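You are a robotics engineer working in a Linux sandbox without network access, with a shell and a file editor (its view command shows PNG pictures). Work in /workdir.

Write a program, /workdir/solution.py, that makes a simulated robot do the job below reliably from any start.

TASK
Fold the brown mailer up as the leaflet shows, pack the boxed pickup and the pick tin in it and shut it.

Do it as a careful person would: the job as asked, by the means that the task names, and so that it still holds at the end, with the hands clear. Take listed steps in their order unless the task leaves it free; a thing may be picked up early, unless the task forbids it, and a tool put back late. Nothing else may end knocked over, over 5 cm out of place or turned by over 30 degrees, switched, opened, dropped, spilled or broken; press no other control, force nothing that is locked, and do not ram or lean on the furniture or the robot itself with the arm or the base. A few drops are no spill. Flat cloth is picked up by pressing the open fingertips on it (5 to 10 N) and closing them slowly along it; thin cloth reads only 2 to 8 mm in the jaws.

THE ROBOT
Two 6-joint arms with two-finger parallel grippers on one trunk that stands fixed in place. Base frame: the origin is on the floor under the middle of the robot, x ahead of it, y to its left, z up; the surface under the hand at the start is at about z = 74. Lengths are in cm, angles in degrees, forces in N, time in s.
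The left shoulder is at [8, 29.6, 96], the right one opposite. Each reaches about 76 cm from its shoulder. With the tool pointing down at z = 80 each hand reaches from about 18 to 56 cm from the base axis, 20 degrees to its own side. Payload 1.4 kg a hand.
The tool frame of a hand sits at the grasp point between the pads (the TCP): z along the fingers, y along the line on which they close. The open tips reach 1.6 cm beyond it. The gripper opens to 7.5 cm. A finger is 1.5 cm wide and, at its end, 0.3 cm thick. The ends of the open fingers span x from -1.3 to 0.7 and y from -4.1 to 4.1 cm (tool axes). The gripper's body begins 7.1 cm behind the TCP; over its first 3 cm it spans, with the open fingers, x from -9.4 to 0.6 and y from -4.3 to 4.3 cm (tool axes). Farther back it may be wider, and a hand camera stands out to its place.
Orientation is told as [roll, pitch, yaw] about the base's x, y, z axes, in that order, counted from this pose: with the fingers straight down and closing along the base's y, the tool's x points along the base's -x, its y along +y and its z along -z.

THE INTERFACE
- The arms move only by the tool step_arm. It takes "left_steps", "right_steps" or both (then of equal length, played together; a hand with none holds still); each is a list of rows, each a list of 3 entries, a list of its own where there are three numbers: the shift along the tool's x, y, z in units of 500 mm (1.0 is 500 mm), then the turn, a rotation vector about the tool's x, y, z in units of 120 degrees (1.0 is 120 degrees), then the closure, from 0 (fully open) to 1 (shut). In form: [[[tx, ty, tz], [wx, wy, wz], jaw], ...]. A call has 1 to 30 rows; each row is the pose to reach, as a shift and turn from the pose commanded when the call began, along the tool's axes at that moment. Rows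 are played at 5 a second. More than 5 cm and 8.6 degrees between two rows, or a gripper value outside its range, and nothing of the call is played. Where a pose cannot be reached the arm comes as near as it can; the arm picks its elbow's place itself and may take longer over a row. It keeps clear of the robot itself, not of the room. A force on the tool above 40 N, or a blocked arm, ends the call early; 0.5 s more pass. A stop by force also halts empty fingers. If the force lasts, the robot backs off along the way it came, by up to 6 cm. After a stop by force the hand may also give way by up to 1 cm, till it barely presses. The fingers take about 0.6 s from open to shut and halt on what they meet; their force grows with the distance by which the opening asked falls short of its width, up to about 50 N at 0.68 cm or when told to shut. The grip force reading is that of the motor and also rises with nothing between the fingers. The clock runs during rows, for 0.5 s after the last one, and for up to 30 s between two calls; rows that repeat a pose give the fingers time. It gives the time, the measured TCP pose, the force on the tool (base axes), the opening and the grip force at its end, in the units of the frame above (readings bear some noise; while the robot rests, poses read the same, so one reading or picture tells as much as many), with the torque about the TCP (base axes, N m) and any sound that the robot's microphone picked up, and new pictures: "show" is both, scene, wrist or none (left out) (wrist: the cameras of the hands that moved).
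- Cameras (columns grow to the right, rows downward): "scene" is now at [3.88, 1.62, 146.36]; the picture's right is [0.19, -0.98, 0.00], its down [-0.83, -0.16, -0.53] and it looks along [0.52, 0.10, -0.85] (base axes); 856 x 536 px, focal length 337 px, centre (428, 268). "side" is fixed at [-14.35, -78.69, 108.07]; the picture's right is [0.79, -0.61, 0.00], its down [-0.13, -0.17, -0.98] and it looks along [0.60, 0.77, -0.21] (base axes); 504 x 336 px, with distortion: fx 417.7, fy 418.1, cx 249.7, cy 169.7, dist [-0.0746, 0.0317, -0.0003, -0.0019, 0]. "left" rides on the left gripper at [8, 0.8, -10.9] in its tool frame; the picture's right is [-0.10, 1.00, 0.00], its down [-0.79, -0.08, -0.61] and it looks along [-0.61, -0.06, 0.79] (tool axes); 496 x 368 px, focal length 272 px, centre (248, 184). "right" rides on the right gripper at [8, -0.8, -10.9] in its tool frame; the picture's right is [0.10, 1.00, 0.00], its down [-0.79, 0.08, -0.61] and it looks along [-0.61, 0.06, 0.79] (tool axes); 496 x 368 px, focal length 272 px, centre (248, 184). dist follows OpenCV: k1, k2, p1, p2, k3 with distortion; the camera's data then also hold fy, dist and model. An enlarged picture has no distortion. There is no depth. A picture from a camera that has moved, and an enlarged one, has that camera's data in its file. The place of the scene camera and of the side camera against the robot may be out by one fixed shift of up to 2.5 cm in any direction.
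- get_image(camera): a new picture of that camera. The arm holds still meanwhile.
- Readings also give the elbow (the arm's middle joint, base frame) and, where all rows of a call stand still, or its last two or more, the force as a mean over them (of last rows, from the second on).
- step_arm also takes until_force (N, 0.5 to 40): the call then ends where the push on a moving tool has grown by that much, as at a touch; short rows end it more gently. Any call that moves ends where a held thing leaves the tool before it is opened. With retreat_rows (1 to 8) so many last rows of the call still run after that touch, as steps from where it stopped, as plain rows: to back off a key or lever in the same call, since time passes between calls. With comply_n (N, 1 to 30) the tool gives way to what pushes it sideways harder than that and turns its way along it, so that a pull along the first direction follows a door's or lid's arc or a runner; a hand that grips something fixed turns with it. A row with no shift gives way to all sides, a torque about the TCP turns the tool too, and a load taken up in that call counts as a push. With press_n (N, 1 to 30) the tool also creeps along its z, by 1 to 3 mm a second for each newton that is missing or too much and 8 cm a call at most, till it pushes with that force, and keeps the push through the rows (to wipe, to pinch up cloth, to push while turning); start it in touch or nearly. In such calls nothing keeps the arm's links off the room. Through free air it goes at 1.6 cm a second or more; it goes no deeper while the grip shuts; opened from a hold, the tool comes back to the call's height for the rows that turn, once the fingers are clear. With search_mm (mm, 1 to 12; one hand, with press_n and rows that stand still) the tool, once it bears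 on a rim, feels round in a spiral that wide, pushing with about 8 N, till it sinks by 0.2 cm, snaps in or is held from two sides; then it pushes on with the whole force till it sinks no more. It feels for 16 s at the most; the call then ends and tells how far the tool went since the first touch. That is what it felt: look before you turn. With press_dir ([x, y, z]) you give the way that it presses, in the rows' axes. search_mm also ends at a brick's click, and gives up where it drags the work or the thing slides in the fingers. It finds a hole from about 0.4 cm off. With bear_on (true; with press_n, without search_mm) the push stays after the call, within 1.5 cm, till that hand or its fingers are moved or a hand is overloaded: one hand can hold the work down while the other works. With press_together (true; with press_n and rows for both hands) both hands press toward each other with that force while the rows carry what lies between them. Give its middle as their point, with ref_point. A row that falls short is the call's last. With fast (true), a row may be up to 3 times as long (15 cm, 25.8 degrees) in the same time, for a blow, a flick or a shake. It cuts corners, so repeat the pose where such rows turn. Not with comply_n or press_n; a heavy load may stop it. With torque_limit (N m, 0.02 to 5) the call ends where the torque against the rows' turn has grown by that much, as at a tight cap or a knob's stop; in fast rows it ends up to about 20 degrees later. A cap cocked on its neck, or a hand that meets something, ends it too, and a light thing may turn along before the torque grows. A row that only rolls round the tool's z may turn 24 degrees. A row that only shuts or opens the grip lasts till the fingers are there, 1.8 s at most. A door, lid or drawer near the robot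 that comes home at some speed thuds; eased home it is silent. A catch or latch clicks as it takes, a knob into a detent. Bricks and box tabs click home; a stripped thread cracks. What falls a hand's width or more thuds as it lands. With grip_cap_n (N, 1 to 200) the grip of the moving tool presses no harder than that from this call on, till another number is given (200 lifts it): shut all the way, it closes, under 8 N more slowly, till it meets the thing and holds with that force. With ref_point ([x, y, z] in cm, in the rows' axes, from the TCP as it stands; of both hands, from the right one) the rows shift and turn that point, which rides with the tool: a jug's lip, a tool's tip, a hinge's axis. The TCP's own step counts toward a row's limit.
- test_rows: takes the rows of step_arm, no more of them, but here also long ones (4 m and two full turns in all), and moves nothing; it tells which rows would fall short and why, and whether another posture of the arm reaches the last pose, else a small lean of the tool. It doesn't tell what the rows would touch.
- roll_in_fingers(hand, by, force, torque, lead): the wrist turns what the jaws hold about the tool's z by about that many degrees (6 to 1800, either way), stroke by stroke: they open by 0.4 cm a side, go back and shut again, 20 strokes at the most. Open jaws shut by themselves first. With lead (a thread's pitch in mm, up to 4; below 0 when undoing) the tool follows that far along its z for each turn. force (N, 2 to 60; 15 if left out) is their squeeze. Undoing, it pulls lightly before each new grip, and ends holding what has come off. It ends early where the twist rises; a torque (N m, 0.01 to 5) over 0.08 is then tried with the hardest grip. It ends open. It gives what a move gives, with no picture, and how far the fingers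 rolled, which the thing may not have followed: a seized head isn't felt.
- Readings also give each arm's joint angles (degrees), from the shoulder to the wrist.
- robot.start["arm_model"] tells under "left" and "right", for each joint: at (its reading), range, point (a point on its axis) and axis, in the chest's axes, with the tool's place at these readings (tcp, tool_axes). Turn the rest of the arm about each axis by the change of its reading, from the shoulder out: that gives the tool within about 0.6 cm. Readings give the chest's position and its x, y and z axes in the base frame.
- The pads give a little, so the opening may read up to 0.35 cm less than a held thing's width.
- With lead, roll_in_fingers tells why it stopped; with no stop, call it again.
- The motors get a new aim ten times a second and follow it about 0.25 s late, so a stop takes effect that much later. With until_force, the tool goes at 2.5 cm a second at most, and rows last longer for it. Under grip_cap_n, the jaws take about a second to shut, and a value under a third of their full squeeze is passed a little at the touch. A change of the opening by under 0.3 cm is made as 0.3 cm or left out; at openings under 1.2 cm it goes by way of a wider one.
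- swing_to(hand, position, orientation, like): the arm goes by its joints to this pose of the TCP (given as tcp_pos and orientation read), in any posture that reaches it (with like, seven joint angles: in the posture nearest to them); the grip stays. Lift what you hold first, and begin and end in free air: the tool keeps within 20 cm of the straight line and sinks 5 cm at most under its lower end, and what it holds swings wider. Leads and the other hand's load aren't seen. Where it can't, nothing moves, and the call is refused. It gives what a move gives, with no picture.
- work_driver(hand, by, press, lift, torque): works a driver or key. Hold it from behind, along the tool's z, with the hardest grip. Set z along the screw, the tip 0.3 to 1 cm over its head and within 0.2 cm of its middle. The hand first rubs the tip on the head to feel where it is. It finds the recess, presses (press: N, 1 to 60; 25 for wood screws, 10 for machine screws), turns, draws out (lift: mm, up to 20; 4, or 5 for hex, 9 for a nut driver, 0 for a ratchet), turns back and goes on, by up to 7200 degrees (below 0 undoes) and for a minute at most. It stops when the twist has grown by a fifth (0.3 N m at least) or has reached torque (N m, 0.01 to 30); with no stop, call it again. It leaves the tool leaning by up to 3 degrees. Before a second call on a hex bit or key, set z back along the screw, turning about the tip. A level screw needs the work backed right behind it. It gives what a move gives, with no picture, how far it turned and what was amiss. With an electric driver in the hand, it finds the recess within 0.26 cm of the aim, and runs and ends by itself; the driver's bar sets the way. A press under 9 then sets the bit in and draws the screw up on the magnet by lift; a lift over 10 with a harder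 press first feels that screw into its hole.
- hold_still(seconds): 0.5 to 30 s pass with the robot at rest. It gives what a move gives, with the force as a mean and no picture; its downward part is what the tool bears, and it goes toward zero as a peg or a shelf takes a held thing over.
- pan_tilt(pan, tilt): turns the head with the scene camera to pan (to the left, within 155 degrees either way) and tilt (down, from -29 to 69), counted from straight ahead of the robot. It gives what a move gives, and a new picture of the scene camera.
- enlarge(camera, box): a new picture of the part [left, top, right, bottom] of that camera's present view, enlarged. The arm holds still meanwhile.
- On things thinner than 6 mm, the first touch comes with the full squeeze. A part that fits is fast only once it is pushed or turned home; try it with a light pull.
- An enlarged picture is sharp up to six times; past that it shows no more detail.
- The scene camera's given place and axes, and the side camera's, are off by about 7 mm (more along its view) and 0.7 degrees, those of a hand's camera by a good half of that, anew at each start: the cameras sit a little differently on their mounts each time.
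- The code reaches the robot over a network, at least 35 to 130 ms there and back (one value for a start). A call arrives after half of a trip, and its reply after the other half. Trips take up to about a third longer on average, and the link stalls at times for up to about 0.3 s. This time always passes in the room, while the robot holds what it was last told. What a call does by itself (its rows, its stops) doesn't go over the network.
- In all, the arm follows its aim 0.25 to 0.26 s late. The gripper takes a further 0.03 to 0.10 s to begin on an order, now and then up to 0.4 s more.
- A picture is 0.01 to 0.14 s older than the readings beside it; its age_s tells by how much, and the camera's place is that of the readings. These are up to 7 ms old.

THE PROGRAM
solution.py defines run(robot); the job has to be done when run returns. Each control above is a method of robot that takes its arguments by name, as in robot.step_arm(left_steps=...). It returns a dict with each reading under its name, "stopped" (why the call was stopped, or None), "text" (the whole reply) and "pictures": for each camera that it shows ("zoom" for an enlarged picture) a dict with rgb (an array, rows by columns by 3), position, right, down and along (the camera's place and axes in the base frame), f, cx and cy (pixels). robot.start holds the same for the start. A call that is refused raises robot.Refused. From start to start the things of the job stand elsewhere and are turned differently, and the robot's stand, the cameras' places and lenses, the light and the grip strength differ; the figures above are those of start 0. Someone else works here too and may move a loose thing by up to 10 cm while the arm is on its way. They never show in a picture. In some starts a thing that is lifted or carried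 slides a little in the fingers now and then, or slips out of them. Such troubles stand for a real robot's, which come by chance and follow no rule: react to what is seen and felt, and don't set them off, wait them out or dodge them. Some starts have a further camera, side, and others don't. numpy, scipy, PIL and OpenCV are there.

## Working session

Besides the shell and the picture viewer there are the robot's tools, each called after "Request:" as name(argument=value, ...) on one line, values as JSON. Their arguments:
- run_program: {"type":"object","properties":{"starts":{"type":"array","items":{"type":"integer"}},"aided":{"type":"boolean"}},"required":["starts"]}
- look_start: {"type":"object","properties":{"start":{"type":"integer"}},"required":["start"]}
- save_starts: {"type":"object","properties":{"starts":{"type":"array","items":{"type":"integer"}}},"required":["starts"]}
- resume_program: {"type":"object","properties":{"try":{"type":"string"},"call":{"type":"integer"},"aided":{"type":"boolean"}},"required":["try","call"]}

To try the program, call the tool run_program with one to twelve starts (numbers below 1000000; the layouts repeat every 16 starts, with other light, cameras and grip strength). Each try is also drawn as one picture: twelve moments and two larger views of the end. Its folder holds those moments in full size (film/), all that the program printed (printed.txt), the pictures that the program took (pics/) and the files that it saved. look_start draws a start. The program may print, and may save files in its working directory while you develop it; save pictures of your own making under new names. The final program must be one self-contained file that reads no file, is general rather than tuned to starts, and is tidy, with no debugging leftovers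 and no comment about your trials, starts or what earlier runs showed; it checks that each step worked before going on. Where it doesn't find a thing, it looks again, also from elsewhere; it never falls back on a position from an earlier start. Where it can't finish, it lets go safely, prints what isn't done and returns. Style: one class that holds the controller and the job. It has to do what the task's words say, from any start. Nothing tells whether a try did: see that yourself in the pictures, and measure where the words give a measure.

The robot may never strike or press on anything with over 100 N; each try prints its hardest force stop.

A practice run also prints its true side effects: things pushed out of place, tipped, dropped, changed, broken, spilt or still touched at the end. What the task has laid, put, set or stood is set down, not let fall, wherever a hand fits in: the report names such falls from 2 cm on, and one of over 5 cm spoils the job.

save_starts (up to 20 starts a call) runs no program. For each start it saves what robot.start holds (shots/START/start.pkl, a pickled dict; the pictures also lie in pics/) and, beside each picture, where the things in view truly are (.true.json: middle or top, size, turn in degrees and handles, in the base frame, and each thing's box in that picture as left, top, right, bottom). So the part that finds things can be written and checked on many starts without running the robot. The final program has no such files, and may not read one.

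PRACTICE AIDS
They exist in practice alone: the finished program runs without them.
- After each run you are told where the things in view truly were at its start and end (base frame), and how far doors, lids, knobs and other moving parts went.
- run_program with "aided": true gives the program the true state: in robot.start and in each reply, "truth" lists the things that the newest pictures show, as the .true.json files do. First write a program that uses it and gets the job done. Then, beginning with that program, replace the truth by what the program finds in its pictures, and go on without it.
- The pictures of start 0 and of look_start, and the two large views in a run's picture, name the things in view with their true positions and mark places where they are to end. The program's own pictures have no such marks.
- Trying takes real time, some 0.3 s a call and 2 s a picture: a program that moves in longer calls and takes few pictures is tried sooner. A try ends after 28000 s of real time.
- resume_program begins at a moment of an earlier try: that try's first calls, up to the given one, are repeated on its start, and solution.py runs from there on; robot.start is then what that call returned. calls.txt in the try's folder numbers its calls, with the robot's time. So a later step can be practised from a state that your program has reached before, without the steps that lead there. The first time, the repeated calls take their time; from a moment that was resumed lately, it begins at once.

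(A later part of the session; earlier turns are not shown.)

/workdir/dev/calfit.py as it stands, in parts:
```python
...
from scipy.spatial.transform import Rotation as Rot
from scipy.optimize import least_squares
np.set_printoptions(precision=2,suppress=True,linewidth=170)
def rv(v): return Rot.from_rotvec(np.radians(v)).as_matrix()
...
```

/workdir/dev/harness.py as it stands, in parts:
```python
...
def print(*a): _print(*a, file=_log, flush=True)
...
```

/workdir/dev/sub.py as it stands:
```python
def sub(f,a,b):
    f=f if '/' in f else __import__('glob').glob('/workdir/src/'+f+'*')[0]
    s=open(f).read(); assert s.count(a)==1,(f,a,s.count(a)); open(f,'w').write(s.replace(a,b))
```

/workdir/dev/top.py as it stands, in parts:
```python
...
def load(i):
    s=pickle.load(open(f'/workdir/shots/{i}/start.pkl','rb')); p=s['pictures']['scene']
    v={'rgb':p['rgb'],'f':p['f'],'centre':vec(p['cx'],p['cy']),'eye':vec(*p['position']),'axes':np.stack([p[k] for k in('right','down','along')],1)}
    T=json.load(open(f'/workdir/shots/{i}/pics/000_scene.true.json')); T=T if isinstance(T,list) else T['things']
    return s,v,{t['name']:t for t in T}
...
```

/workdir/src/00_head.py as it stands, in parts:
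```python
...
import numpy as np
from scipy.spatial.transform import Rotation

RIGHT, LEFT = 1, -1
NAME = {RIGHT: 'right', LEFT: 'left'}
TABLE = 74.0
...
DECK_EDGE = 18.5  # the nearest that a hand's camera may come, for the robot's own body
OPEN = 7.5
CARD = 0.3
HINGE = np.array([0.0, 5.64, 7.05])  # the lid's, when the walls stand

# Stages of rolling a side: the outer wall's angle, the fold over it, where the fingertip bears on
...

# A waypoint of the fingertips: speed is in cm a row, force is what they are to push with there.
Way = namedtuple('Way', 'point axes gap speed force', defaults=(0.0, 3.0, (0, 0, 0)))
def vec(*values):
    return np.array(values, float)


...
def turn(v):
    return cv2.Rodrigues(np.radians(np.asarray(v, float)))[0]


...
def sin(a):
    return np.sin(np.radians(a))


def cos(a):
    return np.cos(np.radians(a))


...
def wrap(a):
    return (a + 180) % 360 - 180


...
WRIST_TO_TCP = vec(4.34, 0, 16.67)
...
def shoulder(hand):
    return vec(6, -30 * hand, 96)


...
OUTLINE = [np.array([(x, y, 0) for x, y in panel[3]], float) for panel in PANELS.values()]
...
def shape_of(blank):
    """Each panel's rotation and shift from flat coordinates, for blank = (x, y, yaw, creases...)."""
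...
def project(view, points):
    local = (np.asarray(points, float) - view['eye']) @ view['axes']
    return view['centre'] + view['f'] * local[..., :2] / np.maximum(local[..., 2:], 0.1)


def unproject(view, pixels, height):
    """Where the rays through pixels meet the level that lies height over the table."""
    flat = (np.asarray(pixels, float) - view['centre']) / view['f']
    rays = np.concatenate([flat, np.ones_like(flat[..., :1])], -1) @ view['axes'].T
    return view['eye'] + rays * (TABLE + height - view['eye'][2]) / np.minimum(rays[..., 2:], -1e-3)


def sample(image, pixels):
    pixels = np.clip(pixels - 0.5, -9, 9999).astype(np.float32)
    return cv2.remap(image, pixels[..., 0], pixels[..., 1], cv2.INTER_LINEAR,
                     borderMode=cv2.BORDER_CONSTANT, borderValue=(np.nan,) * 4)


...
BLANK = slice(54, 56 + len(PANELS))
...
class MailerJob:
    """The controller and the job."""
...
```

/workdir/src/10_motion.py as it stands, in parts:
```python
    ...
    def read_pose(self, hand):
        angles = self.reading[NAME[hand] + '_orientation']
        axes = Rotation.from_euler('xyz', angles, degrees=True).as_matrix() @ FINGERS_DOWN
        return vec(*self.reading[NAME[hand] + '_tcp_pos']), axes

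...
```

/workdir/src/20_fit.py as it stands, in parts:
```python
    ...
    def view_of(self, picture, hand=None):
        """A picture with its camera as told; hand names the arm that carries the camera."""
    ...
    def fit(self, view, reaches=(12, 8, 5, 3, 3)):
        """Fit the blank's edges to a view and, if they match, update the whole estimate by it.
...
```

```bash
cd /workdir; cat dev/mont.py dev/recs.py dev/sub.py; python3 dev/top.py | head -3; ls runs | tail -14; du -sh runs
```

```text
import sys,glob
from PIL import Image,ImageDraw
# mont.py run pattern [first last] cols width
run=sorted(glob.glob(f'/workdir/runs/*{sys.argv[1]}*'))[-1] if sys.argv[1]!='L' else sorted(glob.glob('/workdir/runs/*'),key=lambda s:int(s.split('/')[-1].split('_')[0]))[-1]
fs=sorted(f for f in glob.glob(f'{run}/pics/*.png') if any(k in f.split('/')[-1] for k in sys.argv[2].split(',')))
sl=sys.argv[3] if len(sys.argv)>3 else ':'
fs=eval(f'fs[{sl}]') if ':' in sl else [fs[int(i)] for i in sl.split(',')]
cols=int(sys.argv[4]) if len(sys.argv)>4 else 3; w=int(sys.argv[5]) if len(sys.argv)>5 else 520
ims=[Image.open(f) for f in fs]; h=max(int(w*i.height/i.width) for i in ims)
W=Image.new('RGB',(cols*w,h*((len(fs)+cols-1)//cols)))
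for i,(f,im) in enumerate(zip(fs,ims)):
    im=im.convert('RGB').resize((w,int(w*im.height/im.width)),Image.LANCZOS); ImageDraw.Draw(im).text((3,3),f.split('/')[-1][:-4],fill=(0,255,0)); W.paste(im,((i%cols)*w,(i//cols)*h))
W.save('/tmp/a.png'); print(run,len(fs))
import glob,pickle,cv2,sys,numpy as np
run=sorted(glob.glob('/workdir/runs/*'))[-1]
R=[pickle.load(open(f,'rb')) for f in sorted(glob.glob(run+'/rec_*.pkl'))]
ims=[cv2.resize(cv2.imdecode(r['views'][0]['rgb'],1)[...,::-1],(520,386),interpolation=cv2.INTER_CUBIC) for r in R if r['tag']=='close']
while len(ims)%3: ims.append(ims[0]*0)
cv2.imwrite('/tmp/a.png',np.vstack([np.hstack(ims[i:i+3]) for i in range(0,len(ims),3)]))
def sub(f,a,b):
    f=f if '/' in f else __import__('glob').glob('/workdir/src/'+f+'*')[0]
    s=open(f).read(); assert s.count(a)==1,(f,a,s.count(a)); open(f,'w').write(s.replace(a,b))
0 brown mai [43.5, 11.0] -123.0 boxed pic [33.7, 43.6] 75.0 pick tin [49.4, -27.7] 23.0 [32, 23, 95] [37, -46, 95] True
1 brown mai [40.9, 5.4] 106.0 boxed pic [60.8, 30.8] 137.0 pick tin [42.8, -31.2] 137.0 [25, 47, 101] [32, -11, 99] True
2 brown mai [35.8, 3.0] -119.0 boxed pic [45.0, 36.7] -80.0 pick tin [34.5, -25.9] -159.0 [30, 55, 95] [26, -9, 101] True
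051_start13
052_start13
053_start13
054_start13
055_start13
056_start13
057_start13
058_start13
059_start13
060_start13
061_start13
062_start13
063_start13
064_start13
1.3G	runs
```

View /tmp/a.png

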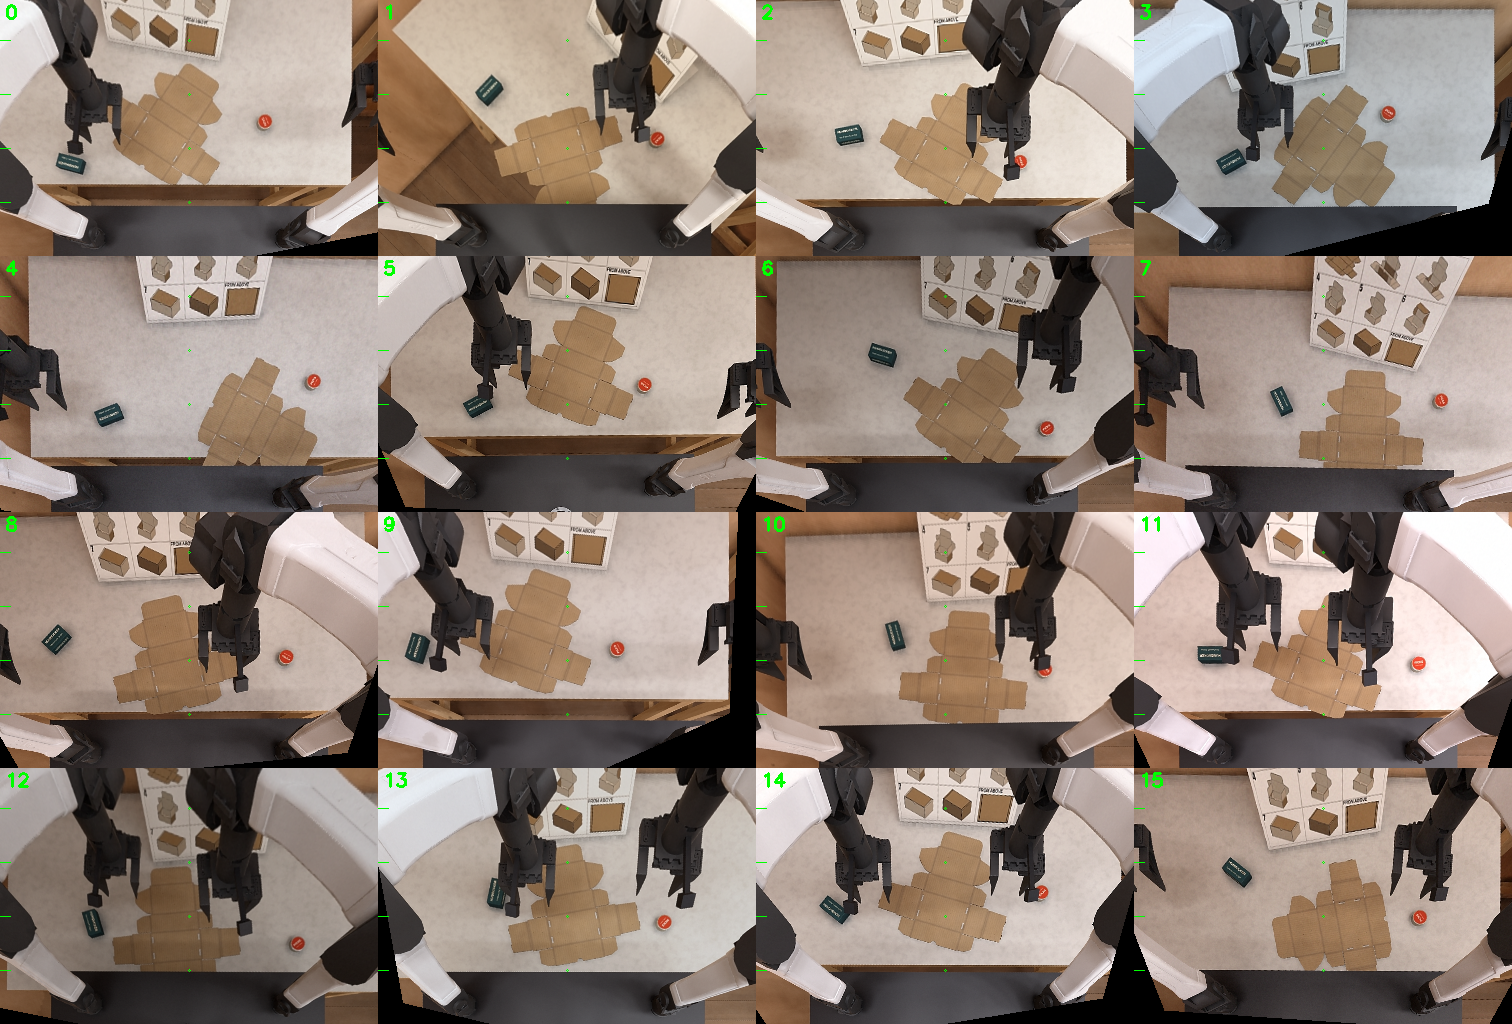

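```bash
cd /workdir
python3 - <<'E'
exec(open('dev/sub.py').read())
sub('00','''def sample(image, pixels):''','''def cells_of(points):
    """Base coordinates as pixels of the map."""
    return (np.asarray(points)[..., 1::-1] - MAP[0, 0, 1::-1]) / CELL + 0.5


def filled(outlines, size=MAP.shape[:2]):
    """A mask of the convex hulls of these groups of pixels."""
    mask = np.zeros(size, np.uint8)
    for pixels in outlines:
        cv2.fillConvexPoly(mask, cv2.convexHull(np.round(8 * np.clip(pixels - 0.5, -4e3, 4e3)).astype(np.int32)), 1, shift=3)
    return mask > 0


def distance_to(mask):
    """How far each cell of the map lies from a mask; inside it, below zero."""
    outside, inside = (cv2.distanceTransform(m.astype(np.uint8), cv2.DIST_L2, 5) for m in (~mask, mask))
    return np.clip((outside - inside) * CELL, -99, 99)


def patches(mask):
    """The pixels of each connected part of a mask, the largest first."""
    count, labels, stats, _ = cv2.connectedComponentsWithStats(mask.astype(np.uint8))
    return [np.argwhere(labels == i)[:, ::-1] + 0.5 for i in 1 + np.argsort(-stats[1:count, cv2.CC_STAT_AREA])[:20]]


def sample(image, pixels):''')
sub('00','''OPEN = 7.5
''','''OPEN = 7.5
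CELL = 0.5
MAP = np.stack(np.meshgrid(np.arange(0, 95, CELL), np.arange(-75, 75, CELL), TABLE, indexing='ij'), -1)[:, :, 0]
''')
sub('00','''# A waypoint of''','''# Each hand's item: its name, its size (a round one has no length), the height of the fingertips on it,
# how much nearer than its middle they take it, and where they put it in the mailer.
Item = namedtuple('Item', 'name length width height grip_height nearer berth')
ITEM = {RIGHT: Item('pick tin', 0, 5.4, 1.7, 0.55, 0, (3.2, -0.1)),
        LEFT: Item('boxed pickup', 9, 5, 2.7, 1.2, 0.5, (-3.2, -0.2))}

# A waypoint of''')
sub('00','''from scipy.spatial.transform''','''from scipy.optimize import least_squares
from scipy.spatial.transform''')
E
cat > src/25_find.py <<'E'

    # ------------------------------------------------------------------ finding

    @staticmethod
    def colours(view):
        """Masks of a view by colour, which is counted from the table's: table, card and each hand's item."""
        near = sample(view['logs'], project(view, MAP[50:130:2, 50:250:2])).reshape(-1, 3)
        near = near[np.isfinite(near[:, 2])] if np.isfinite(near[:, 2]).sum() > 20 else view['logs'].reshape(-1, 3)
        low, high = np.percentile(near[:, 2], [70, 90])
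        red, green, blue = np.moveaxis(view['logs'] - np.median(near[(near[:, 2] >= low) & (near[:, 2] <= high)], 0), 2, 0)
        return {'table': (np.abs(red - blue) < 0.16) & (green > -0.6),
                'card': (red - blue > 0.22) & (red - green < 0.45) & (green > -1.7),
                RIGHT: red - green > 0.55, LEFT: (red - green < -0.2) & (green < -0.4)}

    @staticmethod
    def on_map(view, mask):
        return np.nan_to_num(sample(mask.astype(np.float32), project(view, MAP)))

    @staticmethod
    def outlines(blank):
        return [outline @ axes.T + shift for outline, axes, shift in zip(OUTLINE, *shape_of(blank))]

    def silhouette(self, view, blank):
        """The cells of the map that the mailer hides from a camera."""
        return filled([cells_of(unproject(view, project(view, points), 0)) for points in self.outlines(blank)])

    def find_mailer(self, view, twists, reach):
        """The place, within reach of the present one, where the mailer's silhouette suits a view
        best, and how well (1 at the most)."""
        colours = self.colours(view)
        seen = self.on_map(view, colours['card']) - self.on_map(view, colours['table'])
        margin, best = int(reach / CELL), (-np.inf, None)
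        seen = np.pad(seen, margin)
        for twist in twists:
            blank = self.state[BLANK].copy()
            blank[2] += twist
            away = distance_to(self.silhouette(view, blank))
            inside, around = (away < 0) & (away > -4), (away > 0) & (away < 3)
            scores = cv2.matchTemplate(seen, (inside / inside.sum() - around / around.sum()).astype(np.float32) / 2, cv2.TM_CCORR)
            shift = (vec(*np.unravel_index(scores.argmax(), scores.shape)) - margin) * CELL
            if scores.max() > best[0]:
                best = scores.max(), vec(*blank[:2] + shift, wrap(blank[2]))
        return best[1], best[0]

    def map_table(self, view):
        """Learn how far each cell lies inside the table's edge and from whatever stands on the table."""
        colours = self.colours(view)
        arms = np.zeros(view['rgb'].shape[:2], np.uint8)
        for hand in NAME:
            position, axes = self.read_pose(hand)
            elbow = vec(*self.reading[NAME[hand] + '_elbow'])
            for point in (*np.linspace(shoulder(hand), elbow, 8), *np.linspace(elbow, position - axes @ WRIST_TO_TCP, 8)):
                depth = max((point - view['eye']) @ view['axes'][:, 2], 10)
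                cv2.circle(arms, project(view, point).astype(int).tolist(), int(8 * view['f'] / depth), 1, -1)
        bare = distance_to(self.on_map(view, colours['table'] & (arms == 0)) > 0.5) < -0.6
        table = filled([np.vstack([part for part in patches(bare) if len(part) * CELL ** 2 > 150])])
        self.support = 0.6 - distance_to(table)
        drawn = ((self.on_map(view, colours['card']) > 0.5) & (self.support > 3)
                 & (distance_to(self.silhouette(view, self.state[BLANK])) > 3))
        drawings = [part for part in patches(drawn) if len(part) * CELL ** 2 > 15]
        self.room = distance_to(filled(drawings)) - 3.5

    @staticmethod
    def item_corners(item, place):
        """The points that bound an item's coloured part when it lies at place = (x, y, yaw, height)."""
        if item.length:
            points = [(x * item.length / 2, y * item.width / 2, z) for x in (1, -1) for y in (1, -1) for z in (0, item.height)]
        else:
            points = [(0.46 * item.width * cos(a), 0.46 * item.width * sin(a), item.height) for a in range(0, 360, 15)]
        return points @ turn([0, 0, place[2]]).T + (place[0], place[1], TABLE + place[3])

    def find_item(self, hand, view, height=0.0):
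        """Where a hand's item lies in a view, as (x, y, yaw); None if it isn't seen whole."""
        item = ITEM[hand]
        mask = cv2.morphologyEx(self.colours(view)[hand].astype(np.uint8), cv2.MORPH_CLOSE, np.ones((5, 5)))
        directions = np.stack([cos(np.arange(0, 360, 10)), sin(np.arange(0, 360, 10))])
        for pixels in patches(cv2.morphologyEx(mask, cv2.MORPH_OPEN, np.ones((2, 2))))[:3]:
            middle = unproject(view, pixels.mean(0), height + 0.7 * item.height)
            scale = np.linalg.norm(middle - view['eye']) / view['f']

            def misses(place):
                expected = project(view, self.item_corners(item, (*place, height)))
                return ((expected @ directions).max(0) - (pixels @ directions).max(0) - 0.5) * scale

            best = min((least_squares(misses, (*middle[:2], yaw), x_scale=(1, 1, 10), loss='soft_l1', f_scale=0.1)
                        for yaw in (0, 60, 120)), key=lambda result: result.cost)
            self.dbg = best.fun
            if np.abs(best.fun).mean() < 0.5:
                return best.x
        return None
E
cat > dev/s1.py <<'E'
import glob,pickle,json,time
src=''.join(open(f).read() for f in sorted(glob.glob('/workdir/src/[0-8]*.py'))); exec(src)
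np.set_printoptions(precision=1,suppress=True)
class R: pass
ims=[]
for i in range(16):
    r=R(); r.start=pickle.load(open(f'/workdir/shots/{i}/start.pkl','rb')); T=json.load(open(f'/workdir/shots/{i}/pics/000_scene.true.json')); T={t['name']:t for t in (T if isinstance(T,list) else T['things'])}
    d=MailerJob(r); v=d.view_of(d.scene); d.state[54:57]=38,0,0; t0=time.time()
    p,s=d.find_mailer(v,range(0,360,5),30); d.state[54:57]=p; t1=time.time()-t0
    f=d.fit(v,(12,8,5,3,3)); m=T['brown mailer']; e=d.state[54:57]-vec(*m['centre'][:2],m['yaw']); e[2]=wrap(e[2])
    out=[i,'%.2f %.2f %.1fs'%(s,f,t1),e]; d.map_table(v)
    for h in NAME:
        q=d.find_item(h,v); t=T.get(ITEM[h].name)
        out+=[None if q is None or t is None else vec(*q[:2]-t['centre'][:2],(q[2]-t['yaw']+90)%180-90), '%.2f %.2f'%(np.abs(d.dbg).mean(),d.dbg.mean())]
    print(*out)
    im=np.nan_to_num(sample(v['rgb'].astype(np.float32),project(v,MAP))).astype(np.uint8)
    im[np.abs(d.support)<.5]=(0,0,255); im[np.abs(d.room)<.6]=(255,0,0); im[np.abs(distance_to(d.silhouette(v,d.state[BLANK])))<.6]=(0,255,0)
    ims.append(im[::-1,::-1])
cv2.imwrite('/tmp/a.png',np.vstack([np.hstack(ims[i:i+4]) for i in range(0,16,4)])[...,::-1])
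E
python3 dev/s1.py
```

```text
0 0.71 0.81 0.3s [ 0.3 -0.3 -0.4] [  0.1  -0.4 -27.3] 0.13 0.13 [ 0.4 -0.7 -4.1] 0.50 0.50
1 0.49 0.53 0.3s [ 0.7 -1.9  0.4] [ 0.5 -2.  45.5] 0.11 0.11 None 0.58 0.58
2 0.63 0.69 0.3s [ 0.  -1.  -0.2] [ 0.1 -1.1  4.1] 0.20 0.20 [-0.3 -1.4 -6.6] 0.42 0.42
3 0.85 0.93 0.3s [-0.5  1.9  0.3] [-0.5  1.8 62.9] 0.08 0.08 [-0.8  1.3 -4. ] 0.35 0.35
4 0.61 0.64 0.3s [-1.5 -0.1  0.5] [ -1.6  -0.1 -27.5] 0.10 0.10 [-1.7 -0.6 -2.5] 0.38 0.38
5 0.78 0.92 0.3s [2.3 2.2 1. ] [  2.6   2.2 -52.4] 0.08 0.08 None 0.59 0.59
6 0.71 0.75 0.3s [ 0.   1.1 -0.2] [-0.2  1.2 51.9] 0.11 0.11 [-0.3  0.7 -2.7] 0.41 0.41
7 0.61 0.78 0.3s [-1.8  0.5 -1.4] [ -2.7   0.1 -86.3] 0.11 0.11 [-1.3 -0.3 -2.1] 0.37 0.37
8 0.64 0.69 0.3s [ 0.1  1.1 -0. ] [ 0.3  1.  -3.9] 0.08 0.08 [-0.3  0.5 -0.5] 0.41 0.41
9 0.83 0.89 0.3s [-1.   0.9 -0.1] [-1.1  0.9 31.5] 0.12 0.12 [-0.8  0.4  7.3] 0.47 0.47
10 0.77 0.81 0.3s [-1.6 -2.5  1.1] None 2.83 2.83 None 0.56 0.56
11 0.59 0.63 0.3s [-0.6  1.9  0.2] [-0.6  2.1 80.7] 0.13 0.13 None 0.71 0.70
12 0.66 0.68 0.3s [ 1.2  0.2 -0.5] [  0.9  -0.  -65.5] 0.14 0.14 None 0.55 0.55
13 0.83 0.86 0.3s [ 0.1  0.8 -0.5] [-0.1  0.9 -9.9] 0.11 0.11 None 0.76 0.75
14 0.82 0.92 0.3s [ 0.8 -0.8 -0.2] [ 0.6 -0.9 73.3] 0.23 0.23 [ 0.8 -1.2 -0.9] 0.37 0.37
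15 0.77 0.85 0.3s [ 1.  -0.4 -0.5] [ 0.6 -0.4 31.6] 0.09 0.09 [ 1.  -1.  -3.2] 0.34 0.34
```

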